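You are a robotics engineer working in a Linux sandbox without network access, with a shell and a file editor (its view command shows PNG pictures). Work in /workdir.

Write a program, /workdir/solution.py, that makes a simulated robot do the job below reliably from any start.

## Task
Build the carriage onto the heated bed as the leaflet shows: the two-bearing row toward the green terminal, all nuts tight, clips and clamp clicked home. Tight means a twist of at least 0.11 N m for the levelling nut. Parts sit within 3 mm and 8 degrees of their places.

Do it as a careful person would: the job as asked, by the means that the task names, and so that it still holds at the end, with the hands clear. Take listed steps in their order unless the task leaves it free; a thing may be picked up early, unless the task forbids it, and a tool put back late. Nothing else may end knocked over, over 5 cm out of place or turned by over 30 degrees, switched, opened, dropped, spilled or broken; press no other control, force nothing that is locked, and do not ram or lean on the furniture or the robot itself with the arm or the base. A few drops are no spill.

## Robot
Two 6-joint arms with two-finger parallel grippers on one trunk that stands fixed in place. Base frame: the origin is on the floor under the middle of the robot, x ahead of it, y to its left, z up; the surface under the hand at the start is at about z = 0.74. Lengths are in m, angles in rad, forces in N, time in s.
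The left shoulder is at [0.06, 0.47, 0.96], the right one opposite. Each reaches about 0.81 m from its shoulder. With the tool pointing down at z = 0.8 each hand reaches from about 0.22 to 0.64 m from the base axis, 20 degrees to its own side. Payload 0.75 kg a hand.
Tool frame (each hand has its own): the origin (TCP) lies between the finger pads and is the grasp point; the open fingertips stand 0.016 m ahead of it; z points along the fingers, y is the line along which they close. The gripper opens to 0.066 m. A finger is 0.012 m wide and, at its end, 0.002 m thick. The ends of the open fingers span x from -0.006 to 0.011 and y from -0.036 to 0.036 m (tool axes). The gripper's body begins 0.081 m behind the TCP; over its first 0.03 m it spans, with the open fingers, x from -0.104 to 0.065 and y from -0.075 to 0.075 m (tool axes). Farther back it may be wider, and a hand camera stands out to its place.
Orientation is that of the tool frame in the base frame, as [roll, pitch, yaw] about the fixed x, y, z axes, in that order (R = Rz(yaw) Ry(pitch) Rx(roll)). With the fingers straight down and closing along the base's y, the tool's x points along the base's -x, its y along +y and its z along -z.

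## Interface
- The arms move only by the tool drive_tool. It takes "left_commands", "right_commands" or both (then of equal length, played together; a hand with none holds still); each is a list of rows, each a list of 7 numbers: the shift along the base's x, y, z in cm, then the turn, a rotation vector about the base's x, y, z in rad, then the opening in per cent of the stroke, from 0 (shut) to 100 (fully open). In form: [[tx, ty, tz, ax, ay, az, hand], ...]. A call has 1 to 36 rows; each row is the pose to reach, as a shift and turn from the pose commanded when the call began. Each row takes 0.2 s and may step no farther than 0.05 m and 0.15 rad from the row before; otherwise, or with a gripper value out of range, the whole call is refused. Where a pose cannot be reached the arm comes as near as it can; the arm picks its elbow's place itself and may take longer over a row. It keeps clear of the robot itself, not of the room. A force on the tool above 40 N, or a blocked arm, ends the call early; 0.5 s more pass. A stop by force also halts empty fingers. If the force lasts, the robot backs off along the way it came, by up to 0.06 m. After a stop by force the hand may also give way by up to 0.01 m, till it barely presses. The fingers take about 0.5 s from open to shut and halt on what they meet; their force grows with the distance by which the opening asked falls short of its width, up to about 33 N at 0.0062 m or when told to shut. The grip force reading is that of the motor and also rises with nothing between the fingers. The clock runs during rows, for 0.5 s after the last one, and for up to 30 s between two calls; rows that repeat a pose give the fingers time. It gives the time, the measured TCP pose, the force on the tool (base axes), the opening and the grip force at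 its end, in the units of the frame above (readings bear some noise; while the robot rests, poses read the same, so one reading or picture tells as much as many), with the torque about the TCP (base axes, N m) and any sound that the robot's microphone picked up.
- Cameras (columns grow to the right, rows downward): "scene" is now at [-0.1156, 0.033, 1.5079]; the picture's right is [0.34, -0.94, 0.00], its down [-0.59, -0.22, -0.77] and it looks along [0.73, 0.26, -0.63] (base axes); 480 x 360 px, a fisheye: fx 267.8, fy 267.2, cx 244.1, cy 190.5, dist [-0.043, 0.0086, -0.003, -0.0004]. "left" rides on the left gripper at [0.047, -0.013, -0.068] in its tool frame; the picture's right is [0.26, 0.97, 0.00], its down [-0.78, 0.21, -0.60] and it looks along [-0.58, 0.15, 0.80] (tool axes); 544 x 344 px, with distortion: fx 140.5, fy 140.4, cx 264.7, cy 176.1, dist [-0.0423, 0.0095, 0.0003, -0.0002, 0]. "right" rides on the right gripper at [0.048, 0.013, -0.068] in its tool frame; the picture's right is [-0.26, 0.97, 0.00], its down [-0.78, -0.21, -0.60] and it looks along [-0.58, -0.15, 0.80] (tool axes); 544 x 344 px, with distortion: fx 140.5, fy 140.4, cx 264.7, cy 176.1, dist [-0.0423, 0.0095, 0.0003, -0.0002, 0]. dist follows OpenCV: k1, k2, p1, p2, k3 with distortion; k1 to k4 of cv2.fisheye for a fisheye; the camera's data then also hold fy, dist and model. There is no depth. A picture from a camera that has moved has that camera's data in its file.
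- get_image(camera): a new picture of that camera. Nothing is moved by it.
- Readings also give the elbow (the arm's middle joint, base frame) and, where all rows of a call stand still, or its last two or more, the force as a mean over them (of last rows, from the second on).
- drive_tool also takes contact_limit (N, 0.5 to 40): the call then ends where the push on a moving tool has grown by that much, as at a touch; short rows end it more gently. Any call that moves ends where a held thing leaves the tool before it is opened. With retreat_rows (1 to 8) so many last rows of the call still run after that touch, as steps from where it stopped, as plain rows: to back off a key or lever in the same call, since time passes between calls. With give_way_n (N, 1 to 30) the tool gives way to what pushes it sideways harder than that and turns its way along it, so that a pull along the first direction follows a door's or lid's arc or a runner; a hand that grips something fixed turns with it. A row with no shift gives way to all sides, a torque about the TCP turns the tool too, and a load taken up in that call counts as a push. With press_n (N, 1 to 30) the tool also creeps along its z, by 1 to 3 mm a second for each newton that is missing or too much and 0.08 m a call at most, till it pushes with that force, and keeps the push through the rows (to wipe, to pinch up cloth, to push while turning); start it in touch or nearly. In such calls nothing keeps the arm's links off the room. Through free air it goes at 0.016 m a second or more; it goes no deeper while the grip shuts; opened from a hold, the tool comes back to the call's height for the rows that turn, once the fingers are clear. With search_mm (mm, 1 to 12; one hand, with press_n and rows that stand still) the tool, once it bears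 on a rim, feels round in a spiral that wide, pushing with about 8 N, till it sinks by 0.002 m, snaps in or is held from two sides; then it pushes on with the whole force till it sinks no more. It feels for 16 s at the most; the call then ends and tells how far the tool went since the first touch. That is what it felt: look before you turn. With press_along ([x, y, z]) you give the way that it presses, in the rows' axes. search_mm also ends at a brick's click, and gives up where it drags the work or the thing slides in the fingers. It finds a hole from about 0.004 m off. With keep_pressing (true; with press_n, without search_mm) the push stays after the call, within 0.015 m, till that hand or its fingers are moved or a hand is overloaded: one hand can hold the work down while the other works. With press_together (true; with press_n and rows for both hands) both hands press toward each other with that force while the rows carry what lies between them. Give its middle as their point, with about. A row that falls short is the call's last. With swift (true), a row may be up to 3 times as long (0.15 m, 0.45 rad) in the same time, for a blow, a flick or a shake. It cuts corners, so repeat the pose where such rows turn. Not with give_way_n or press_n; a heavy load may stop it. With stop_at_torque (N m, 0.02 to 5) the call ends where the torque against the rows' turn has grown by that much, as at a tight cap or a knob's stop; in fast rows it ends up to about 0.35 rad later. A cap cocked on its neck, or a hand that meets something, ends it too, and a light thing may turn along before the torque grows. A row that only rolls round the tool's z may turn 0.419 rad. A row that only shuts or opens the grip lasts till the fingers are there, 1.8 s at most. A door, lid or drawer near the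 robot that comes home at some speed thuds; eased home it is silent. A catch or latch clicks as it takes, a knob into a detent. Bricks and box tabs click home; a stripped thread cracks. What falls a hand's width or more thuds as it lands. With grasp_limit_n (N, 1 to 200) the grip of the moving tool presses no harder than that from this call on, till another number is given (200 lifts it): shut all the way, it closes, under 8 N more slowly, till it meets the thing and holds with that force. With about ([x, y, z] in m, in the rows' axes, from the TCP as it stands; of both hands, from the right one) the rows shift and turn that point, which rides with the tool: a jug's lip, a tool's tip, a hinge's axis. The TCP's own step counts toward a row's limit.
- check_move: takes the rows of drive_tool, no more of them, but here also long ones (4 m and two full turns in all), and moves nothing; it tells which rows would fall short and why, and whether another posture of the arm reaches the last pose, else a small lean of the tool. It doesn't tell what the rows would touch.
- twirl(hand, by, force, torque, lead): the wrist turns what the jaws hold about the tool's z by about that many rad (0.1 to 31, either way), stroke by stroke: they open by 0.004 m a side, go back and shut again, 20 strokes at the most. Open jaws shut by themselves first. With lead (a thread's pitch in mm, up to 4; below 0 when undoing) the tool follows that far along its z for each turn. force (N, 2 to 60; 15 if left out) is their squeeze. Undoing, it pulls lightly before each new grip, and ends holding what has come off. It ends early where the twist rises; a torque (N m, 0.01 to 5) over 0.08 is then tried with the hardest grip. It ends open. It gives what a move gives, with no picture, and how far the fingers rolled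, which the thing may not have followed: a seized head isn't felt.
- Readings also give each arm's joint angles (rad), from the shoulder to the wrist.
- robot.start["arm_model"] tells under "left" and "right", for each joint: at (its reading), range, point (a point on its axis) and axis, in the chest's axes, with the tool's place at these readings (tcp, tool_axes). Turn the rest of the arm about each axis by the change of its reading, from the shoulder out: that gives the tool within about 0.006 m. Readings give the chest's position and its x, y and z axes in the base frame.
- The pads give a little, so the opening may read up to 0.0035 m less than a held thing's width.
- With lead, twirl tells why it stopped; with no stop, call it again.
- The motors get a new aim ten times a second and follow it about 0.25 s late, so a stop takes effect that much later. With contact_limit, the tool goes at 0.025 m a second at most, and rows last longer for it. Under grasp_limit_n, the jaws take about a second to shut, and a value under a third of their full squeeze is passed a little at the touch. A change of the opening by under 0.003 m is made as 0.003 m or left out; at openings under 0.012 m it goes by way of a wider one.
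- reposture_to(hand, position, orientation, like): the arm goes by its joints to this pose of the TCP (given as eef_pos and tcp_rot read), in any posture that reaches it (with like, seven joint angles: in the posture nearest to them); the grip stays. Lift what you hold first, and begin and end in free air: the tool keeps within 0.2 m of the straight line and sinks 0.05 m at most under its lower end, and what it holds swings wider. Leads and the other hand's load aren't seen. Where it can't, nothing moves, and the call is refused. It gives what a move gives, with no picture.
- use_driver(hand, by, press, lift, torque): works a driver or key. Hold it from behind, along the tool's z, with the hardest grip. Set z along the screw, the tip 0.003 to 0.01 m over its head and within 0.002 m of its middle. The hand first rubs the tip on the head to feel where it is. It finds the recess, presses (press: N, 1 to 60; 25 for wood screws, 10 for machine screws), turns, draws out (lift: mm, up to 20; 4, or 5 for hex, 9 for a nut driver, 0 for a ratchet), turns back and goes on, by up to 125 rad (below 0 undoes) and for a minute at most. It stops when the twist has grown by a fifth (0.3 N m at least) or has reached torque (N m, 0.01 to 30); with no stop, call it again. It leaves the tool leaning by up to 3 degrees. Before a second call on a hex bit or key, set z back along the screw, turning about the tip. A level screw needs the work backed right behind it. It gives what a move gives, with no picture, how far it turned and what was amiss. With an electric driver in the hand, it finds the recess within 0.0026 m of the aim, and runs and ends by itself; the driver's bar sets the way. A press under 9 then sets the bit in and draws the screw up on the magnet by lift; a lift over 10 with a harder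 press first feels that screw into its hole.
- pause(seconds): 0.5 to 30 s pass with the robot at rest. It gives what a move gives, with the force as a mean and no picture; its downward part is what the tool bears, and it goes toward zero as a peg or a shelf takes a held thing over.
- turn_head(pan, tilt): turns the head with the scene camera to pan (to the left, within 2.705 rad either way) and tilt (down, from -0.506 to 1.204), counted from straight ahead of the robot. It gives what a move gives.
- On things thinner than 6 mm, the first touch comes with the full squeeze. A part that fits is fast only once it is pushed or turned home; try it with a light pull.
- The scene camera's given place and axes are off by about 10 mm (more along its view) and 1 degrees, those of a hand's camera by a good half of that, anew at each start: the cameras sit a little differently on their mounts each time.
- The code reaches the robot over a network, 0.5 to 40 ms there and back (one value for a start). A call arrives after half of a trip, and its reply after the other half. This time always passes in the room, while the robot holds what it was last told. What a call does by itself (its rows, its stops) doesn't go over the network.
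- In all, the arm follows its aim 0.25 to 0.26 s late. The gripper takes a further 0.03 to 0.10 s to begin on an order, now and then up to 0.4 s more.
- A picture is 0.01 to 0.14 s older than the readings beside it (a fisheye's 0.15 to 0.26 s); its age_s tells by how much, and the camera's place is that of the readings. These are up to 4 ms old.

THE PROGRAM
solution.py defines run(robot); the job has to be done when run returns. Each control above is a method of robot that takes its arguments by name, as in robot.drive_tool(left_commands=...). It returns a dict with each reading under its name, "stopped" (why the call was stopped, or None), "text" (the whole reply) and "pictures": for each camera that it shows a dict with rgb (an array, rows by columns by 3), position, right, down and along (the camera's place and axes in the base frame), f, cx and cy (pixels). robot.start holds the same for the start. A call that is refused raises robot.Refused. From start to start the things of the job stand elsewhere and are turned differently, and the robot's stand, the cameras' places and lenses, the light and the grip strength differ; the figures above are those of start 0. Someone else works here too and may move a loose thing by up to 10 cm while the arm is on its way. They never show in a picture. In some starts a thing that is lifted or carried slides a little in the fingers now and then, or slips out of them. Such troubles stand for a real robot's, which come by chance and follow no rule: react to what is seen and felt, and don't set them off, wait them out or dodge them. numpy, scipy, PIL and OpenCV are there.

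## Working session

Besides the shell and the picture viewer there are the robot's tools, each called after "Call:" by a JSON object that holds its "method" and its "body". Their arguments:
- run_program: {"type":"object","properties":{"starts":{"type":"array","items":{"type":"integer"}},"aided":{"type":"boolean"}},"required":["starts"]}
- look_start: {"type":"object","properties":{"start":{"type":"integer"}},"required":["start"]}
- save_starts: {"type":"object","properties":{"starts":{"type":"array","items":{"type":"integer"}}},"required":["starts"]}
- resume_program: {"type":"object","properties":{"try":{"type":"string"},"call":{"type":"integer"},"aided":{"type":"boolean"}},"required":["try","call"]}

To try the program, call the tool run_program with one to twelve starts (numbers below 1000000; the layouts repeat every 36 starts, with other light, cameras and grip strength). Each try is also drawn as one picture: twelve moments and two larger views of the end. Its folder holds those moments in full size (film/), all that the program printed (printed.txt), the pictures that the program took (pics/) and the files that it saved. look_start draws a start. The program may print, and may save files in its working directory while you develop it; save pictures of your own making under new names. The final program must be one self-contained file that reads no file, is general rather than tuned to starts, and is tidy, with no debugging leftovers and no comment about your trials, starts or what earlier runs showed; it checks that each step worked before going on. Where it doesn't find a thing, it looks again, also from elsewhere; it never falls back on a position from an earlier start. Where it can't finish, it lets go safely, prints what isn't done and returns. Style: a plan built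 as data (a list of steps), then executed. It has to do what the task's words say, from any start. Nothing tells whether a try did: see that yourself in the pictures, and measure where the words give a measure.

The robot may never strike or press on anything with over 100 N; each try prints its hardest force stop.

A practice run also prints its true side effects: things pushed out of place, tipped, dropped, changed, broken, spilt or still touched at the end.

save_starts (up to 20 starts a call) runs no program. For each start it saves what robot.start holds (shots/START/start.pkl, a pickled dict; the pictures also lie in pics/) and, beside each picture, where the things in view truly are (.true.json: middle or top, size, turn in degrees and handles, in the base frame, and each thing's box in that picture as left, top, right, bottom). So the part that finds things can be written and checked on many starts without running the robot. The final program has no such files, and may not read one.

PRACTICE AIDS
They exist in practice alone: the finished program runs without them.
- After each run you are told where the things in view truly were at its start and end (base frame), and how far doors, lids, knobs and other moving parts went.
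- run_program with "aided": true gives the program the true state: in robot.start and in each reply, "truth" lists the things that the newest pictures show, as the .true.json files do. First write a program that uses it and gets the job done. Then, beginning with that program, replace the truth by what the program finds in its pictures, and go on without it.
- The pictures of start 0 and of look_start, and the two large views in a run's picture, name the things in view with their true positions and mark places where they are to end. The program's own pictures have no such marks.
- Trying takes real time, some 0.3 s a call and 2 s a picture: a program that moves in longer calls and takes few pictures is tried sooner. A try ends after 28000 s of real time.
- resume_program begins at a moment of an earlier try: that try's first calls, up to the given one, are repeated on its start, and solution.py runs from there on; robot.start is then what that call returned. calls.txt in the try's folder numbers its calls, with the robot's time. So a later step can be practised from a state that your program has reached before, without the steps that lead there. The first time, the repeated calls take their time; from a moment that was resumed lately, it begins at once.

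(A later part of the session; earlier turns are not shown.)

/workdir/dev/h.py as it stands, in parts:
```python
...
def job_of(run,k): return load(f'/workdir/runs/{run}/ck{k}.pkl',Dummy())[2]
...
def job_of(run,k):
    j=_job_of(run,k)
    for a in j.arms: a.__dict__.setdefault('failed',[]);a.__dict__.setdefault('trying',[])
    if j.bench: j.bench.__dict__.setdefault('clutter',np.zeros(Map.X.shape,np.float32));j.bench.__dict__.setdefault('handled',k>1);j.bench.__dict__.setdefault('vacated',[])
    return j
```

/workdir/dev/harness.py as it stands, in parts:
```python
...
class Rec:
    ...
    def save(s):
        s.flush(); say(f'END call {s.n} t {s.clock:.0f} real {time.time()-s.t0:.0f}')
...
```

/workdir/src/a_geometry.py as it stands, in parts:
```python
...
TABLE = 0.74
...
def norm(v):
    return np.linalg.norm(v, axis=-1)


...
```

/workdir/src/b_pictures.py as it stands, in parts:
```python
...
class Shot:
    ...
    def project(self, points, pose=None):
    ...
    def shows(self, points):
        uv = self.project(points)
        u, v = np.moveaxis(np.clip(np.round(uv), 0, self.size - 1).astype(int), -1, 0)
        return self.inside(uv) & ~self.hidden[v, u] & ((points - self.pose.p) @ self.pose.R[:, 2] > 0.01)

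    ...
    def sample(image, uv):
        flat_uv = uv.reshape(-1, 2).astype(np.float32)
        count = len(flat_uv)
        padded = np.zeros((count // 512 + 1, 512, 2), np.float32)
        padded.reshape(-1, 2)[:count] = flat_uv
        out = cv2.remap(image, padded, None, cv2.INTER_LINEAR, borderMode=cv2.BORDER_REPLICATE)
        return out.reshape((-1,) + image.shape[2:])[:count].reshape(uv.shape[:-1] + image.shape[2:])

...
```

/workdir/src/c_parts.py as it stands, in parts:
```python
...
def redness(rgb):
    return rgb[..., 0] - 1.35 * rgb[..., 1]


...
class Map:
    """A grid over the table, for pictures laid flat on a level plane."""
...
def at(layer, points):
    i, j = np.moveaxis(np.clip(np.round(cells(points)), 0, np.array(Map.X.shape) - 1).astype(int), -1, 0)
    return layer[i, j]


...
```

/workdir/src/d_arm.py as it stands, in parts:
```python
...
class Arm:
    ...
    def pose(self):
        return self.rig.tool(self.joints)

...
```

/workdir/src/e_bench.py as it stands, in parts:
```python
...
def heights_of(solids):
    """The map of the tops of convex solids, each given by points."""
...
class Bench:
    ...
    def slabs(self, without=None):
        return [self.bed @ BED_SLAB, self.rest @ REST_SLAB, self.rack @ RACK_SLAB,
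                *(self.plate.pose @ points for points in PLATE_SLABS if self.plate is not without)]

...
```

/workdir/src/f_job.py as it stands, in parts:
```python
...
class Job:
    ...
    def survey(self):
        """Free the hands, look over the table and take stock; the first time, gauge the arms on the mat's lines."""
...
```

```bash
cd /workdir; cat dev/h.py; sed -n 1,230p src/e_bench.py
```

```text
"""load sources + harness for offline work"""
import sys,os;sys.path.insert(0,'/workdir/dev')
import m
G=m.__dict__;G['OPT']={};G['CK']=None;exec(open('/workdir/dev/harness.py').read(),G)
G['say']=print
globals().update({k:v for k,v in G.items() if not k.startswith('__')})
sys.path.insert(0,'/workdir');import tl,json
def load(f,robot=None):
    o=thaw(open(f,'rb').read(),robot)
    return o
def survey(run):
    S=load(f'/workdir/runs/{run}/survey.pkl')
    for s in S:
        for sh in S[s]: sh.rgb=sh.rgb.astype(np.float32)
    return S
class Dummy(Rec):
    def __init__(s,truth=()): s.truth=list(truth);s.n=0
def looks(run,job,lo=0,hi=1e9):
    out={}
    with open(f'/workdir/runs/{run}/looks.pkl','rb') as f:
        while 1:
            try: n,side,q,w,pic,truth=pickle.load(f)
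            except EOFError: break
            if not lo<=n<=hi: continue
            arm=[a for a in job.arms if a.side==side][0]
            sh=Shot(pic,arm.rig.camera(q),q);sh.tool=arm.rig.tool(q);sh.side=side;sh.truth=truth;sh.width=w
            for sg in(-1,1): sh.hide(sh.tool@finger(w,sg))
            sh.balance(job.bench.mat);out[n]=sh
    return out
def job_of(run,k): return load(f'/workdir/runs/{run}/ck{k}.pkl',Dummy())[2]
_job_of=job_of
def job_of(run,k):
    j=_job_of(run,k)
    for a in j.arms: a.__dict__.setdefault('failed',[]);a.__dict__.setdefault('trying',[])
    if j.bench: j.bench.__dict__.setdefault('clutter',np.zeros(Map.X.shape,np.float32));j.bench.__dict__.setdefault('handled',k>1);j.bench.__dict__.setdefault('vacated',[])
    return j
# ---------------------------------------------------------------- how each part is held and where it belongs

LEANS = [0, 0.2, -0.2, 0.4, -0.4, 0.6, -0.6, 0.72, -0.72]
ALL_ROUND = [k * QUARTER + lean for k in range(4) for lean in LEANS]
ALONG_X, ALONG_Y, ALONG_Z = rot_z(QUARTER), np.eye(3), rot_of((QUARTER, 0, 0))
WIDE, NARROW = 0.015, 0.007                                  # the fingers' extra opening to take and to let go
Grasp = namedtuple("Grasp", "tool width opening wide narrow")


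def pinches(closing, width, height, leans, depth=lambda lean: 0, along=0, aside=0):
    """Tool poses in a part's frame, the fingertips that deep beyond the point (along, aside, height)."""
    tools = [Pose((along, aside, height), closing @ rot_y(-lean) @ DOWN) @ Pose([0, 0, depth(lean)] - TIP)
             for lean in leans]
    opening = width + min(WIDE, 0.009 + width / 2)
    shapes = fingers(width, opening), fingers(width, width + NARROW)
    return [Grasp(tool, width, opening, *shapes) for tool in tools]


def down_to(below):
    """The depth at which a fingertip's lowest corner lies that far below the point."""
    return lambda lean: (below - 0.006 * abs(np.sin(lean))) / np.cos(lean)


def turns(axis, count, flip=None):
    rounds = [Pose(R=rot_of(np.multiply(axis, 2 * np.pi * k / count))) for k in range(count)]
    return rounds + ([Pose(R=rot_of(np.multiply(flip, np.pi))) @ pose for pose in rounds] if flip else [])


class Fitting:
    """How a kind of part is mounted. Its seats lie on a base; one that is off catches on a rim above its seat."""

    def __init__(self, base, seats, height, rim, symmetries, grasps, regrasps=(), force=200, clicks=False):
        self.base, self.rim, self.symmetries, self.force, self.clicks = base, rim, symmetries, force, clicks
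        self.levels = [*np.arange(rim - 0.012, 0.004, -0.011), -0.001] if rim > 0.006 else []
        self.seats = [Pose(seat).raised(height) for seat in seats]
        self.grasps, self.mounting = [*grasps, *regrasps], range(len(grasps))


MIDDLE = [np.zeros(3)]
NUT_TRAVEL, NUT_PITCH = 0.0048, 0.0007
FITTINGS = {
    SPACER: Fitting(BED, SCREWS, 0.009, 0.037, turns(UP, 16, (1, 0, 0)),
                    pinches(ALONG_Y, 0.015, 0, LEANS + [0.85], down_to(0.0055)),
                    pinches(ALONG_X, 0.015, 0.002, [0.95], down_to(0.0055), aside=-0.003)),
    PLATE: Fitting(BED, MIDDLE, 0.022, 0.018, [Pose()],
                   [grasp for closing in (ALONG_Y, rot_z(np.pi))
                    for grasp in pinches(closing, 0.004, 0.003, np.arange(-0.6, 0.65, 0.1), down_to(0.002))]),
    NUT: Fitting(BED, SCREWS, 0.036, 0.0095, turns(UP, 16),
                 pinches(ALONG_Y, 0.039, 0.0035, LEANS + [0.85], down_to(0.006)),
                 pinches(ALONG_X, 0.039, 0.0035, [0.95], down_to(0.006), aside=-0.003)
                 + pinches(ALONG_Y, 0.039, -0.002, [np.pi - 0.85, np.pi + 0.85], lambda lean: 0.005)),
    BEARING: Fitting(PLATE, CRADLES, 0.0115, 0.006, turns((1, 0, 0), 32, (0, 0, 1)),
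                     pinches(ALONG_X, 0.045, 0, [0], lambda lean: -0.001),
                     pinches(ALONG_Y, 0.015, 0, [0, 0.3, 0.6, 0.85], down_to(0.004))
                     + pinches(ALONG_Y, 0.015, 0, [0, 0.3, -0.3], down_to(0.004), along=0.017), force=20),
    CLIP: Fitting(PLATE, CRADLES, 0.012, 0.009, turns(UP, 2), pinches(ALONG_Y, 0.029, 0.003, ALL_ROUND),
                  pinches(ALONG_X, 0.014, 0.007, ALL_ROUND) + pinches(ALONG_Z, 0.024, 0, ALL_ROUND, aside=0.0125)
                  + pinches(ALONG_Z.T, 0.024, 0, ALL_ROUND, aside=0.0125), clicks=True),
    CLAMP: Fitting(PLATE, MIDDLE, 0.009, 0.006, turns(UP, 2), pinches(ALONG_X, 0.030, 0.002, ALL_ROUND),
                   pinches(ALONG_Y, 0.012, 0.002, ALL_ROUND) + pinches(ALONG_Z, 0.018, 0, ALL_ROUND)
                   + pinches(ALONG_Z.T, 0.018, 0, ALL_ROUND), clicks=True)}


# ---------------------------------------------------------------- what stands on the table

def slab(x0, x1, y0, y1, z=0):
    return np.c_[rectangle(x0, x1, y0, y1), np.full(4, z)] / 1000


BED_SLAB, REST_SLAB, RACK_SLAB = slab(-90, 90, -90, 90, 1), slab(-50, 50, -50, 50, -3), slab(-56, 56, -20, 20)
PLATE_SLABS = [slab(-57, 57, -47.5, 47.5), slab(57, 83, -83, 83), slab(-83, -57, -83, 83)]
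BED_RIM, TERMINAL_BLOCK = outline(BED_SLAB, 0.01)[:, 0], cloud(prism(TERMINAL, 0, 11), 6)
BED_FIXTURES = [TERMINAL_BLOCK] + [slab(-2, 2, -2, 2, 37) + screw for screw in SCREWS]
CRADLE_BLOCKS = [slab(-26, 26, -4, 4, 9), slab(-10, 10, -14, 14, 9), slab(-10, 10, -10, 10, 13)]
PLATE_FIXTURES = [slab(-7, 7, -2, 2, 6)] + [cradle + block for cradle in CRADLES for block in CRADLE_BLOCKS]
RACK_SEATS = [flat(x, 0, QUARTER, 0.0075) for x in (-0.04, 0, 0.04)]
RACK_RIBS = [seat @ slab(-6, 6, y - 3, y + 3) for seat in RACK_SEATS for y in (-11, 11)]
PLATE.points, PLATE.radius, PLATE.rests = np.concatenate(PLATE_SLABS) - 0.003 * UP, 0.118, [Pose()]


class Part:
    """A part of the carriage; `seat` is the number of the seat that it is mounted on."""

    def __init__(self, kind, pose, seat=None):
        self.kind, self.pose, self.seat = kind, pose, seat
        self.moves, self.inspected = 0, False
        self.turned, self.twists, self.stiff, self.tight = 0.0, [0.0], False, False

    @property
    def body(self):
        return self.pose @ self.kind.points

    @property
    def sunk(self):
        """How far a nut has gone down its screw."""
        return min(NUT_TRAVEL, self.turned * NUT_PITCH / (2 * np.pi))


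def heights_of(solids):
    """The map of the tops of convex solids, each given by points."""
    heights = np.zeros(Map.X.shape, np.float32)
    for points in sorted(solids, key=lambda points: points[:, 2].max()):
        hull = cv2.convexHull(np.round(16 * cells(points)[:, ::-1]).astype(np.int32))
        cv2.fillConvexPoly(heights, hull, float(points[:, 2].max()), cv2.LINE_4, 4)
    return heights


def room_around(solids):
    """The map of the distances to the nearest solid."""
    return cv2.distanceTransform((heights_of(solids) == 0).astype(np.uint8), cv2.DIST_L2, 5) * Map.STEP


class Bench:
    """What is known of the things on the table."""

    def __init__(self, mat):
        self.mat, self.bed, self.rest, self.rack, self.plate, self.parts = mat, None, None, None, None, []
        self.clutter, self.handled, self.vacated = np.zeros(Map.X.shape, np.float32), False, []

    def base(self, kind):
        return self.bed if FITTINGS[kind].base is BED else self.plate.pose

    def top_board(self):
        return (PLATE, self.plate.pose) if self.mounted(PLATE) else (BED, self.bed)

    def plate_astray(self):
        """Whether the plate has come to lie on the bed, but not on its seat."""
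        over_a_screw = np.abs(self.plate.pose.inv() @ (self.bed @ SCREWS))[:, :2].max(1).min() < 0.1
        return self.plate.seat is None and over_a_screw and norm(self.plate.pose.p - self.rest.p) > 0.02

    def covers(self):
        """What hides the edges of the top board; the bed's do not show where it juts out over the table's edge."""
        if self.mounted(PLATE):
            return [part.body for part in self.mounted() if part.kind in (NUT, BEARING, CLIP, CLAMP)]
        rim = self.bed @ BED_RIM
        return [part.body for part in self.mounted()] + [self.bed @ TERMINAL_BLOCK, rim[~self.on_mat(rim, 0.015)]]

    def seat(self, kind, number):
        return self.base(kind) @ FITTINGS[kind].seats[number]

    def loose(self, kind=None):
        return [part for part in self.parts if part.seat is None and kind in (None, part.kind)]

    def mounted(self, kind=None):
        return [part for part in self.parts if part.seat is not None and kind in (None, part.kind)]

    def missing(self, kind):
        return kind.count - sum(part.kind is kind for part in self.parts)

    def empty_seats(self, kind):
        return sorted(set(range(len(FITTINGS[kind].seats))) - {part.seat for part in self.mounted(kind)})

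    def shift_base(self, board, pose):
        """Note that the bed or the mounted plate, and so all that is built on it, is at this pose."""
        change = pose @ (self.bed if board is BED else self.plate.pose).inv()
        change.R = rot_z(change.yaw)
        self.bed = change @ self.bed
        for part in self.mounted():
            part.pose = change @ part.pose

    def reseat(self):
        """Note that all that is mounted sits on its seat."""
        for part in sorted(self.mounted(), key=lambda part: part.kind is not PLATE):
            part.pose = self.seat(part.kind, part.seat).raised(-part.sunk)

    def on_mat(self, points, margin=0.0):
        return (np.abs((self.mat.inv() @ points)[..., :2] - MAT_SIZE / 2) < MAT_SIZE / 2 + margin).all(-1)

    def slabs(self, without=None):
        return [self.bed @ BED_SLAB, self.rest @ REST_SLAB, self.rack @ RACK_SLAB,
                *(self.plate.pose @ points for points in PLATE_SLABS if self.plate is not without)]

    def solids(self, without=None, beside=None):
        """All solids, apart from one part and from the small ones that are centred on a point."""
        small = [self.bed @ points for points in BED_FIXTURES] + [self.rack @ points for points in RACK_RIBS]
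        small += [self.plate.pose @ points for points in PLATE_FIXTURES if self.plate is not without]
        small += [part.body for part in self.parts if part not in (without, self.plate)]
        return self.slabs(without) + [points for points in small
                                      if beside is None or norm((points.mean(0) - beside)[:2]) > 0.008]

    def unclaimed(self, margin=0.005):
        """The map of the places where no known part lies."""
        return np.all([norm(Map.XY - part.pose.p[:2]) > part.kind.radius + margin
                       for part in self.parts if part.kind in KINDS] + [Map.X > 0], 0)

    def overlaps(self, points):
        """Whether a body would lie partly within a known part."""
        tops = heights_of([part.body for part in self.parts if part.kind in KINDS])
        return (at(tops, points) > points[:, 2]).mean() > 0.08

    def note_clutter(self, mosaic, seen):
        """Mark what lies beside the mat and belongs to other work."""
        pale = (mosaic.min(2) > 130) & (np.ptp(mosaic, axis=2) < 60)
        odd = seen & ~pale & ~is_wood(mosaic) & ~self.on_mat(GRID, 0.035) & self.unclaimed(0.008)
        odd = cv2.erode((odd & ((self.mat.inv() @ GRID)[..., 0] > 0)).astype(np.float32), np.ones((3, 3)))
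        self.clutter = (TABLE + 0.03) * cv2.dilate(odd, np.ones((7, 7)))


class Relief:
    """Judges how tight the room is for a gripper."""

    def __init__(self, bench, solids):
        heights = heights_of(solids)
        grown = [cv2.dilate(heights, cv2.getStructuringElement(cv2.MORPH_ELLIPSE, (n, n))) for n in (3, 9)]
        self.layers, self.to_mat = np.dstack([heights, *grown, bench.clutter]), bench.mat.inv()

    def crowding(self, tool, shape):
        body = (tool @ BODY) - 0.005 * UP
        points = np.r_[tool @ shape, body]
        touching, tight, near, clutter = (at(self.layers, points) - points[:, 2:]).max(0)
        if touching > 0.002 or points[:, 2].min() < TABLE + 0.001:
            return np.inf
        x, y, z = (self.to_mat @ body).T
        beyond = np.maximum(x - MAT_SIZE[0], np.abs(y - MAT_SIZE[1] / 2) - MAT_SIZE[1] / 2 - 0.04)
        return (np.clip(tight / 0.004, 0, 1.2) + 0.3 * np.clip(near / 0.005, 0, 1)
                + 2 * (clutter > 0) + 8 * max(0, (2.5 * beyond - z).max()))


# ---------------------------------------------------------------- planning the moves of parts

Move = namedtuple("Move", "cost arm grasp pick place")
SIGHT = np.array([-0.47, 0, 0.88])                           # from a hand's camera to what the hand holds
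DETOUR = 0.9                                                 # the cost of putting a part down on the way


def options(arms, relief, kind, pose, grasps=None, mounting=False):
    """For each arm and grasp that can serve a part at this pose, the least cost and the tool's pose."""
    fitting, found = FITTINGS[kind], {}
    steepest = 0.87 if fitting.clicks else 0.97
    turned = [pose @ symmetry for symmetry in fitting.symmetries]
```

```bash
cd /workdir; sed -n 1,200p src/f_job.py; cat runs/070_start178/say.txt | head -80
```

```text
# ---------------------------------------------------------------- the work

# For the left arm, mirrored for the right: x, y, z, the camera's heading, the lean and its heading.
VIEWS = [(0.36, 0.3, 0.87, 0.8, 0, 0), (0.38, 0.2, 0.86, 0, 0, 0), (0.40, 0.2, 0.86, 0, -0.4, 0),
         (0.40, 0.15, 0.86, 1.5, 0.4, 1.5), (0.40, 0.15, 0.86, 1.5, 0.5, -1.5), (0.38, 0.05, 0.86, 1.3, 0, 0),
         (0.38, 0.05, 0.86, 0, 0, 0), (0.5, 0, 0.86, 0.6, 0.55, -0.8), (0.5, 0, 0.86, -0.8, 0.55, -0.8),
         (0.56, 0.05, 0.86, -2, 0.6, -0.7), (0.45, 0.2, 0.86, -3, 0, 0), (0.38, 0.2, 0.86, -1.5, 0, 0)]
FRINGE = [(0.1, -0.1, 0), (0.25, -0.1, 0), (0.37, -0.09, 0), (0.44, 0.04, 0), (0.1, 0.6, 0), (0.28, 0.6, 0)]
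PLATE_FALLS = (0, 0.0078, 0.0258, -0.0142)                   # its rest, its seat, the screws' tips, the table
NUT_OPENING, NUT_STROKE = 0.056, 2.85
NUT_FREE_TURN = 34.3                                         # rad that a nut runs at least before it bears
NUT_SNUG, NUT_TIGHT = 0.19, 0.27                             # N m as read, the wrist's own friction included


class Search:
    """Chooses where to try a part next. One that comes down in vain sinks the deeper the nearer it is to its seat."""

    SPOTS = np.stack(np.meshgrid(*[np.arange(-20, 21) * 0.0003] * 2, [0]), -1)[:, :, 0]

    def __init__(self, spread):
        self.odds = (1 + (norm(self.SPOTS) / spread) ** 2 / 4) ** -3
        self.slips, self.misfits = [np.zeros(3)], []

    def aim(self):
        odds = self.odds.copy()
        if self.misfits:
            level = np.sum(self.misfits, 0) / (len(self.misfits) + 0.5)
            odds *= np.prod((1 + ((self.misfits - level) / 0.0005) ** 2 / 5) ** -3, 0)
            odds /= (1 + (level / 0.0014) ** 2) ** 2
        return self.SPOTS.reshape(-1, 3)[np.argmax(blurred(odds / odds.max(), 2))] - np.mean(self.slips, 0)

    def missed(self, aimed, reached, over_rim):
        reached = reached * [1, 1, 0]
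        distance = norm(self.SPOTS - reached)
        self.odds *= 1 - 0.9 * np.exp(-0.5 * (distance / 0.0008) ** 2)
        self.misfits.append(over_rim + 0.0029 - 0.7 * np.minimum(distance, 0.0045))
        self.slips.append(np.clip(reached - aimed, -0.003, 0.003))


class Job:
    def __init__(self, robot):
        self.robot, self.bench = robot, None
        self.arms = [Arm(robot, side) for side in ("right", "left")]

    # ------------------------------------------------------------ looking

    def park(self, arm):
        rest = tool_pose((0.25, 0.38 * arm.sign, 0.99), 0)
        if arm.adrift or norm(arm.pose.p - rest.p) > 0.03:
            arm.travel(rest)
            arm.anchor()

    def use(self, arm):
        for other in self.arms:
            if other is not arm or arm.adrift:
                self.park(other)
        return arm

    def look(self, arm):
        return arm.look(self.bench.mat)

    def tour(self, arm, mat):
        """Pictures of the arm's half of the table."""
        low, high = mat.p[1] + 0.03, mat.p[1] + MAT_SIZE[1] - 0.03
        poses = [tool_pose((x, np.clip(arm.sign * y, low, high), z), arm.sign * yaw, lean, arm.sign * toward)
                 for x, y, z, yaw, lean, toward in VIEWS]
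        for x, inset, yaw in ((0.3, 0.15, -0.2), (0.31, 0.03, 0), (0.18, 0.03, 0.3), (0.05, 0.03, 0)):
            point = mat @ [x, MAT_SIZE[1] / 2 + arm.sign * (MAT_SIZE[1] / 2 - inset), 0.125]
            leaning = (tool_pose(point, arm.sign * yaw, lean, arm.outward(point)) for lean in (0, 0.2, 0.4, 0.6))
            poses += [pose for pose in leaning if arm.slack(pose) > 0.2][:1]
        self.use(arm).opening, shots = STROKE, []
        for pose in poses:
            arm.travel(pose, rest=1)
            shots.append(arm.look(mat))
        self.park(arm)
        return shots

    def view(self, point, sides):
        """Pictures of a point from nearby, from that many sides."""
        relief, views, shots = Relief(self.bench, self.bench.solids()), [], []
        for arm, yaw, lean in product(self.arms, np.arange(12) * np.pi / 6, (0, 0.3, 0.6, 0.8)):
            pose = tool_pose(point, yaw, lean, arm.outward(point)) @ Pose((0.04, 0, -0.09 / np.cos(lean)))
            views.append((arm.strain(pose) + relief.crowding(pose, fingers(STROKE)) + 0.5 * lean, yaw, arm, pose))
        views = sorted((view for view in views if view[0] < 2), key=lambda view: view[0])
        while views and len(shots) < sides:
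            _, yaw, arm, pose = views[0]
            self.use(arm).opening = STROKE
            arm.travel(pose, rest=1)
            shots.append(self.look(arm))
            views = [view for view in views if abs(wrap(view[1] - yaw)) > 1]
        return shots

    def spot_mat(self):
        for pan, tilt in ((0, 0.9), (0.3, 0.8), (-0.3, 0.8)):
            self.robot.turn_head(pan=pan, tilt=tilt)
            mat = find_mat(Shot(self.robot.get_image(camera="scene")["pictures"]["scene"]))
            if mat:
                return mat
        raise Trouble("the mat is not in sight")

    def survey(self):
        """Free the hands, look over the table and take stock; the first time, gauge the arms on the mat's lines."""
        self.clear_hands()
        mat = self.bench.mat if self.bench else self.spot_mat()
        shots = {arm.side: self.tour(arm, mat) for arm in self.arms}
        if not self.bench:
            mat, share = calibrate([arm.rig for arm in self.arms], shots, mat)
            say("mat", mat.p, mat.yaw, share)  #D
            if share < 0.6:
                raise Trouble("the arms could not be gauged on the mat")
            self.bench = Bench(mat)
            self.robot.keep("survey", shots)  #D
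        shots = sum(shots.values(), [])
        self.find_boards(shots)
        self.find_mounted(shots)
        self.find_loose(shots)

    def find_board(self, board, shots, last, tops=(0,)):
        """A board's pose: where it was last, or else wherever it shows, at one of these heights over its usual one."""
        fits = [board.fit(shots, last, leeway(0.005, 0, 0, 0.05))] if last else []
        for top in board.top + np.array(tops):
            if any(share > 0.55 for _, share in fits):
                break
            guess = board.locate(Map.mosaic(shots, top)[0], self.bench.on_mat(GRID, 0.02))
            fits += [board.fit(shots, flat(*guess.p[:2], guess.yaw, top), leeway(0.01, 0, 0, 0.1))] if guess else []
        for _ in range(2):
            if len(tops) > 1 and all(share < 0.55 for _, share in fits):
                fits += [board.fit(shots, pose, leeway(0.01, 0.01, 0.2, 0.1)) for pose, _ in best_first(fits)[:3]]
        pose, share = max(fits, key=lambda fit: fit[1], default=(None, 0))
        say("board", board.name, [round(f, 2) for _, f in fits], round(share, 2), pose and mm(pose.p), pose and self.robot.off(board, pose.p))  #D
        if share < 0.3:
            raise Trouble(f"the {board.name} is not in sight")
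        return pose

    def find_boards(self, shots):
        bench = self.bench
        bench.rack = self.find_board(RACK, shots, bench.rack)
        if bench.mounted(PLATE):
            covered = [shot.covered(bench.covers()) for shot in shots]
            seated = bench.plate.pose.p[2] - PLATE.top
            return bench.shift_base(PLATE, self.find_board(PLATE, covered, bench.plate.pose, [seated]))
        plate = self.find_board(PLATE, shots, bench.plate and bench.plate.pose, PLATE_FALLS if bench.rest else [0])
        covers = [plate @ points for points in PLATE_SLABS] + (bench.covers() if bench.bed else [])
        bed = self.find_board(BED, [shot.covered(covers) for shot in shots], bench.bed)
        bench.plate, bench.rest, bench.bed = Part(PLATE, plate), bench.rest or plate, bench.bed or bed
        bench.shift_base(BED, bed)
        off = bench.seat(PLATE, 0).inv() @ plate
        if norm(off.p) < 0.004 and abs(off.yaw) < 0.05:
            bench.plate.seat = 0

    def find_mounted(self, shots):
        """See which seats are taken, as far as they are not built over."""
        bench, known = self.bench, {(part.kind, part.seat): part for part in self.bench.mounted()}
        built_over = {SPACER: range(4) if bench.plate.seat == 0 or bench.plate_astray() else (),
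                      BEARING: [part.seat for part in bench.mounted(CLIP)]}
        bench.parts = [bench.plate]
        for kind in KINDS if bench.plate.seat == 0 else [SPACER]:
            for seat in range(kind.count):
                part, pose = known.get((kind, seat)), bench.seat(kind, seat)
                near = clearest(shots, pose.p, 0.7 * kind.radius, 4)
                if near and seat not in built_over.get(kind, ()):
                    found, fit = kind.fit(near, pose, leeway(0.003, 0.002, 0, 0))
                    if part or fit > 0.6: say("stock seat", kind.name, seat, round(fit, 2), mm(found.p - pose.p))  #D
                    there = norm((found.p - pose.p)[:2]) < 0.005 and found.p[2] < pose.p[2] + 0.004
                    part = (part or Part(kind, pose, seat)) if there and fit > (0.64 if part else 0.72) else None
                bench.parts += [part] if part else []

    def find_loose(self, shots):
        """Find the parts that are not mounted: on the mat as they usually lie, then farther afield and any way up."""
        bench, floor = self.bench, np.maximum(heights_of(self.bench.slabs()), TABLE)
        self.find_bearings(shots, floor)
        x, y, _ = np.moveaxis(bench.mat.inv() @ GRID, 2, 0)
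        for thorough in (False, True):
            shots = shots + [shot for spot in FRINGE * thorough for shot in self.view(bench.mat @ spot, 1)]
            mosaic, seen = Map.mosaic(shots, floor + 0.01)
            bare = blurred(is_wood(mosaic), 10) > 0.3
            region = (x > -0.04) & ((x < 0.39) | (x < 0.55) & bare) & (bench.clutter == 0)
            region &= np.abs(y - MAT_SIZE[1] / 2) < MAT_SIZE[1] / 2 + (0.2 if thorough else 0.045)
            plain = (blurred(is_table(mosaic) & seen, 12) > 0.65) & (room_around(bench.slabs()) > 0.004)
            for kind in filter(bench.missing, KINDS):
                where = region & bench.unclaimed() & (plain | (kind is not BEARING))
                rests = kind.rests if thorough or bench.handled else kind.rests[:1]
                found = find_parts(kind, shots, mosaic, floor, where, rests)
                say("stock", kind.name, bench.missing(kind), [(round(f, 2), *mm(p.p)[:2], self.robot.off(kind, p.p)) for p, f in found if f > 0.6])  #D
                self.claim(kind, found, floor, 0.4 if thorough else 0.75)
            if not any(map(bench.missing, KINDS)):
                return bench.note_clutter(mosaic, seen)

    def find_bearings(self, shots, floor):
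        """Find the bearings in the rack, and any that has fallen onto the carriage."""
        bench = self.bench
        for pose in (bench.rack @ seat for seat in RACK_SEATS):
            fit = BEARING.fit(clearest(shots, pose.p, 0.015, 4), pose, leeway(0.002, 0, 0, 0))[1]
            say("stock rack", round(fit, 2), round(gleam(shots, pose)))  #D
            if fit > 0.6 and gleam(shots, pose) > 30 and bench.missing(BEARING):
                bench.parts.append(Part(BEARING, pose))
        if bench.missing(BEARING) and bench.mounted(PLATE):
            spots = bench.bed @ np.array(list(product(np.arange(-4, 5) * 0.02, np.arange(-4, 5) * 0.02, [0])))
            spots[:, 2] = at(floor, spots)
            for pose, shine in find_gleaming(shots, spots[at(bench.unclaimed(-0.01), spots)]):
== 0 look over the table call 0 t 0 real 0
mat [ 0.2966 -0.197   0.74  ] 0.015773323143052676 0.9732302201070792
board rack [0.73] 0.73 [ 379.3 -132.4  744.5] 
board plate [0.85] 0.85 [454.  296.8 757.2] T[ 6 -6  5]
board bed [0.86] 0.86 [569.3  63.3 743. ] T[ 4 -7 17]
stock rack 0.91 57
stock rack 0.86 58
stock rack 0.86 88
stock nut 4 [(0.99, 585.3, -201.6, 'T[-1 -7 -1]'), (0.99, 499.9, -176.9, 'T[-1 -6 -1]'), (0.98, 503.6, -109.2, 'T[ 0 -6 -1]'), (0.97, 329.3, 12.5, 'T[ 2 -4 -1]'), (0.75, 719.9, 336.8, 'T[-216 -452   -1]')]
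stock close nut 0.99 [ 585.3 -201.8  748.5] T[-1 -7 -1]
stock close nut 0.99 [ 499.5 -177.2  748.5] T[-1 -6 -1]
stock spacer 4 []
stock clip 3 [(0.99, 394.3, -3.0, 'T[ -49 -220    0]t90'), (0.99, 617.2, -72.5, 'T[ 1 -8  0]t90'), (0.97, 347.2, -219.0, 'T[-2 -4  0]t90')]
stock close clip 0.95 [ 347.  -218.5  747. ] T[-2 -5  0]t90
stock clamp 1 [(0.94, 380.4, 119.8, 'T[ 4 -5  0]t90'), (0.94, 379.7, 119.7, 'T[ 4 -5  0]t90')]
stock spacer 4 []
stock close spacer 0.46 [281.  250.  747.5] T[15  9  1]
stock close spacer 0.43 [281.7  82.5 747.5] T[ 27 118   1]
stock close spacer 0.5 [720.1 338.5 747.5] T[-86 -35   1]
stock close spacer 0.22 [287.4 287.5 749. ] T[  9 -29   0]
stock close spacer 0.58 [279.8 232.9 747.5] T[16 26  1]
stock close spacer 0.0 [628.8 529.8 749. ] T[   5 -227    0]
stock close spacer 0.0 [638.6 549.  749. ] T[  -5 -246    0]
stock close spacer 0.51 [623.4 504.8 747.5] 
stock close spacer 0.0 [607.7 527.3 749. ] 
stock close spacer 0.0 [604.7 526.4 749. ] 
stock close spacer 0.53 [622.4 507.6 747.5] 
stock close spacer 0.57 [619.2 508.5 747.5] 
== 1 draw the bed within reach call 137 t 246 real 265
END call 137 t 246 real 265
```

```bash
cd /workdir; sed -n 200,262p src/f_job.py; grep -n "PLAN" -A 60 src/f_job.py | tail -90; cat > dev/t178.py <<'EOF'
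from h import *
run=sys.argv[1]
job=job_of(run,1);S=survey(run);shots=sum(S.values(),[])
bench=job.bench
floor=np.maximum(heights_of(bench.slabs()),TABLE)
mosaic,seen=Map.mosaic(shots,floor+0.01)
red=np.clip(redness(mosaic),0,30)
im=np.hstack([mosaic.clip(0,255),np.dstack([red*8]*3)]).astype(np.uint8)
im=np.vstack([mosaic.clip(0,255)[::-1,::-1],np.dstack([red*8]*3)[::-1,::-1]]).astype(np.uint8)
from PIL import Image
Image.fromarray(cv2.resize(im,None,fx=1.8,fy=1.8)).save('/workdir/pics/m178.png')
for p in [(0.27,0.1),(0.27,0.2),(0.72,0.33),(0.5,0.45),(0.309,0.205),(0.634,0.305),(0.344,-0.056),(0.585,-0.212)]:
    print(p,at(mosaic,np.array(p)))
EOF
cd dev && python3 t178.py 070_start178
```

```text
            for pose, shine in find_gleaming(shots, spots[at(bench.unclaimed(-0.01), spots)]):
                say("stock gleam", shine, mm(pose.p), self.robot.off(BEARING, pose.p))  #D
                if shine > 85 and bench.missing(BEARING) and not bench.overlaps(pose @ BEARING.points):
                    bench.parts.append(Part(BEARING, pose))

    def claim(self, kind, found, floor, poorest):
        """Take the best finds for the missing parts; look closer at those that are in any doubt."""
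        bench, enough = self.bench, {CLIP: 0.7, BEARING: 0.75, CLAMP: 0.8}.get(kind, 0.85)

        def doubt(pose):
            return 0.1 * ~bench.on_mat(pose.p, -0.02) + 0.1 * sum(norm(pose.p - p) < 0.006 for p in bench.vacated)

        for pose, fit in sorted(found, key=lambda find: doubt(find[0]) - find[1]):
            if not bench.missing(kind) or fit < poorest or bench.overlaps(pose @ kind.points):
                continue
            if doubt(pose) or fit < (0.96 if kind is NUT else 0.9):
                spot = np.r_[pose.p[:2], at(floor, pose.p)]
                pose, fit = recognise(kind, self.view(spot, 2), spot, kind.rests)
                say("stock close", kind.name, round(fit, 2), mm(pose.p), self.robot.off(kind, pose.p))  #D
            if fit >= enough and not bench.overlaps(pose @ kind.points):
                bench.parts.append(Part(kind, pose))

    def inspect(self, part):
        """Tell the clamp's socket from its slot by close looks at both."""
        relief, shots = Relief(self.bench, self.bench.solids()), []
        along = np.arctan2(part.pose.R[1, 2], part.pose.R[0, 2])
        for yaw in (along, along + np.pi):
            poses = [tool_pose(part.pose.p + 0.03 * UP, yaw + aside, lean) @ Pose(-TIP)
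                     for aside in (0, 0.5, -0.5) for lean in (0.7, 0.5, 0.25, 0, -0.3, -0.6)]
            views = [(arm.strain(pose) + relief.crowding(pose, fingers(0.05)) + 0.05 * (i % 6) + 0.2 * (i > 5),
                      arm, pose) for arm in self.arms for i, pose in enumerate(poses)]
            cost, arm, pose = min(views, key=lambda view: view[0])
            if cost < np.inf:
                self.use(arm).opening = 0.05
                arm.travel(pose, rest=1)
                shots.append(self.look(arm))
        ways = [part.pose, part.pose @ Pose(R=rot_y(np.pi))]
        fits = [[CLAMP.fit([shot], pose, sliding(CLAMP, pose))[1] for shot in shots] for pose in ways]
        say("inspect", np.round(fits, 4).tolist(), [self.robot.askew(CLAMP, pose) for pose in ways])  #D
        if np.max(fits, initial=0) < 0.8:
            raise Trouble("the clamp is no longer where it was")
        part.pose, part.inspected = ways[np.argmin(np.log(1.001 - np.array(fits)).sum(1))], True

    def check_hold(self, arm):
        """See where the part sits in the fingers, if need be against another background; they hide a bearing."""
        kind, tool = arm.load.kind, arm.pose
        if arm.width < (0.04 if kind is BEARING else 0.002):
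            raise Trouble(f"the {kind.name} is no longer in the fingers")
        if kind is BEARING:
            return
        motions = np.array([np.r_[0.003 * np.cross(tool.R[:, 1], UP), 0, 0, 0], np.r_[0.002 * tool.R[:, 1], 0, 0, 0],
                            np.r_[0.0012 * UP, 0, 0, 0]])
        motions = leeway(0.002, 0.001, 0.02, 0.02) if kind is PLATE else motions
        for aside, enough in ((0, 0.8), (0.03, 0.7), (-0.03, 0.6)):
            if aside:
                arm.move(tool @ Pose((0, aside, 0)), rest=1)
            pose, fit = kind.fit([self.look(arm)], arm.pose @ arm.hold, motions)
            say(f"  [{self.robot.n}] hold", kind.name, round(fit, 2), mm(pose.p - (arm.pose @ arm.hold).p), "w", arm.width, self.robot.off(kind, pose.p))  #D
            if fit > (0.3 if kind is PLATE else enough):
                arm.hold = arm.pose.inv() @ pose
                return
        raise Trouble(f"the {kind.name} is not in the fingers as it should be")

615:PLAN = [("look over the table", Job.survey),
616-        ("draw the bed within reach", Job.draw_bed),
617-        ("clear the bed of stray parts", Job.clear_bed),
618-        *[(f"put on spacer {n}", Job.mount, SPACER, n) for n in (1, 2, 3, 4)],
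619-        ("put on the plate", Job.mount, PLATE, 1),
620-        *[(f"put on nut {n}", Job.mount, NUT, n) for n in (1, 2, 3, 4)],
621-        *[(f"tighten nut {seat + 1}", Job.tighten, seat) for seat in (0, 2, 1, 3)],
622-        *[(f"lay in bearing {n}", Job.mount, BEARING, n) for n in (1, 2, 3)],
623-        *[(f"click home clip {n}", Job.mount, CLIP, n) for n in (1, 2, 3)],
624-        ("click home the belt clamp", Job.mount, CLAMP, 1),
625-        ("check the carriage", Job.finish)]
626-ATTEMPTS = 8
627-
628-
629-def run(robot):
630-    """Work through the plan. After any trouble it is taken from the top: steps whose work still holds pass at once."""
631-    robot = Rec(robot)  #D
632-    job, failures, number = robot.restored() or Job(robot), Counter(), robot.first  #D
633-    #F job, failures, number = Job(robot), Counter(), 0
634:    while number < len(PLAN) and max(failures.values(), default=0) < ATTEMPTS:
635:        title, action, *details = PLAN[number]
636-        robot.checkpoint(job, number, title)  #D
637-        if number >= robot.last: return robot.save()  #D
638-        try:
639-            action(job, *details)
640-            number += 1
641-        except Exception as trouble:
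642-            print(f"{title}: {trouble}")
643-            if not isinstance(trouble, Trouble): say(traceback.format_exc())  #D
644-            say(f"TROUBLE [{robot.n}] {title}: {trouble}")  #D
645-            if robot.strict: return robot.save()  #D
646-            failures[number] += 1
647-            number = 0
648:    if number == len(PLAN):
649-        print("The carriage is built.")
650-        return robot.save()  #D
651-        #F return
652-    try:
653-        job.clear_hands()
654-    except Exception as trouble:
655-        print(f"The hands could not be taken away: {trouble}")
656:    print("Not done:", "; ".join(step[0] for step in PLAN[max(failures):]))
657-    robot.save()  #D
(0.27, 0.1) [58. 47. 23.]
(0.27, 0.2) [79.  67.5 44. ]
(0.72, 0.33) [211.5 157.   88.5]
(0.5, 0.45) [272. 239. 180.]
(0.309, 0.205) [159.5  93.   52. ]
(0.634, 0.305) [88. 91. 62.]
(0.344, -0.056) [98. 54. 28.]
(0.585, -0.212) [168.  69.  53.]
```

View /workdir/pics/m178.png

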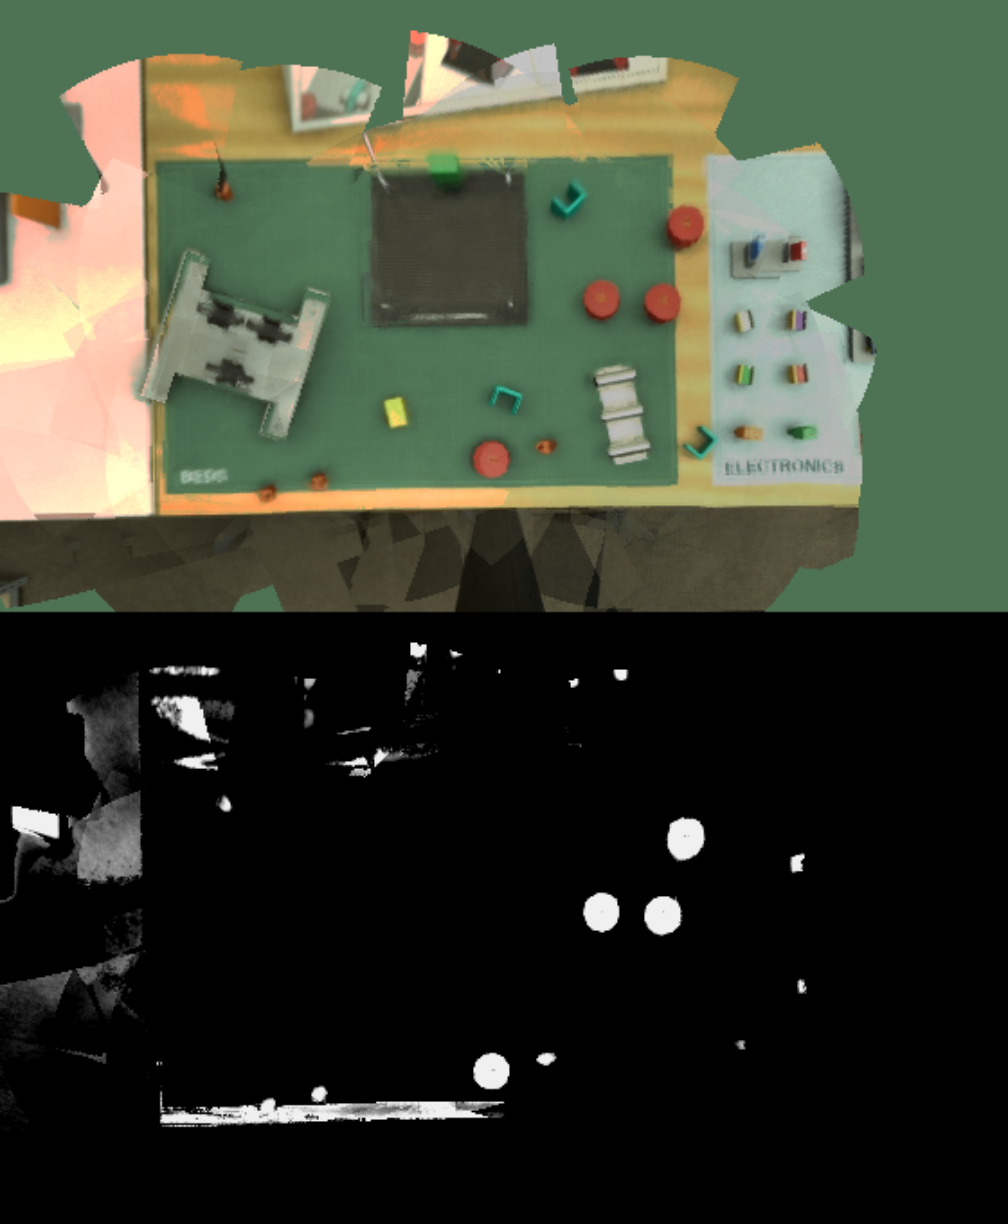

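```bash
cd /workdir; ls runs/*/survey.pkl | wc -l; ls runs/*/survey.pkl | sed 's/runs\///; s/\/survey.pkl//' | tr '\n' ' '; cat > dev/t178b.py <<'EOF'
from h import *
run=sys.argv[1]
job=job_of(run,1);S=survey(run)
bench=job.bench
from PIL import Image
rows=[]
for sh in [S['left'][i] for i in (0,1,11,15)]:
    red=np.clip(redness(sh.rgb),0,30)
    rows.append(np.hstack([sh.raw,sh.rgb.clip(0,255),np.dstack([red*8]*3)]).astype(np.uint8))
Image.fromarray(np.vstack(rows)).save('/workdir/pics/m178.png')
for sh in S['left']:
    out=[]
    for p in [(0.285,0.1,0.74),(0.285,0.33,0.74),(0.72,0.33,0.74),(0.311,0.197,0.757),(0.298,0.254,0.757),(0.4,0.18,0.74)]:
        p=np.array(p)
        if sh.shows(p) and norm(p-sh.pose.p)<0.3:
            uv=sh.project(p); out.append(str(sh.sample(sh.raw.astype(np.float32),uv[None])[0].round().astype(int)))
        else: out.append('      -      ')
    print(*out)
EOF
cd dev && python3 t178b.py 070_start178
```

```text
128
031_start0 031_start1 031_start10 031_start11 031_start13 031_start7 032_start0 032_start1 032_start10 032_start11 032_start13 032_start7 033_start0 033_start10 033_start13 033_start2 033_start3 033_start4 033_start5 033_start7 039_start0 039_start1 039_start10 039_start13 039_start2 039_start3 039_start30 039_start5 039_start6 039_start7 044_start1 044_start13 044_start2 044_start3 044_start5 044_start7 044_start8 044_start9 045_start10 045_start12 045_start14 045_start15 045_start16 045_start17 045_start18 045_start19 045_start2 045_start21 045_start22 045_start30 046_start15 046_start18 046_start22 046_start23 046_start24 046_start25 046_start26 046_start27 046_start28 046_start7 046_start8 046_start9 047_start28 047_start5 048_start28 048_start5 049_start29 049_start31 049_start32 049_start33 049_start34 049_start35 049_start40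 049_start42 049_start47 049_start51 049_start56 049_start60 050_start72 050_start73 050_start74 050_start75 050_start77 050_start79 050_start80 050_start81 050_start82 050_start84 050_start85 050_start95 053_start122 053_start124 053_start125 053_start126 053_start127 053_start129 053_start130 053_start133 053_start134 053_start135 053_start136 053_start138 054_start133 054_start134 054_start144 054_start145 054_start146 054_start147 054_start148 054_start149 054_start150 054_start151 054_start152 054_start153 058_start154 058_start155 058_start156 058_start157 058_start158 058_start159 058_start160 058_start161 058_start162 058_start163 058_start164 058_start165 068_start171 070_start178       -       [255 195  94]       -             -       [121 125  76] [125 148  90]
      -       [255 204  97]       -       [121 101  57] [134  55  19] [110 130  79]
[255 225 121] [254 196  94]       -       [136  88  44] [134  54  18] [ 98 116  69]
[253 227 115]       -             -       [165  66  21] [163  67  20] [102 122  72]
[255 207 112] [227 170  84]       -             -             -       [ 90 107  64]
[255 186  90]       -             -       [134  56  18]       -       [ 92 110  65]
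[254 218 113]       -             -       [161  66  22] [134  64  24] [111 131  78]
      -             -             -             -             -       [ 98 116  69]
      -             -             -             -             -             -      
      -             -             -             -             -             -      
      -             -             -       [146  99  49] [152  76  25] [ 95 112  67]
      -             -             -       [118 103  58] [117  67  32] [ 95 111  66]
      -             -       [235 166  75]       -             -             -      
      -             -       [255 183  84]       -             -             -      
      -             -             -             -             -             -      
      -       [255 190  93]       -       [149 125  68] [117 121  70]       -      
```

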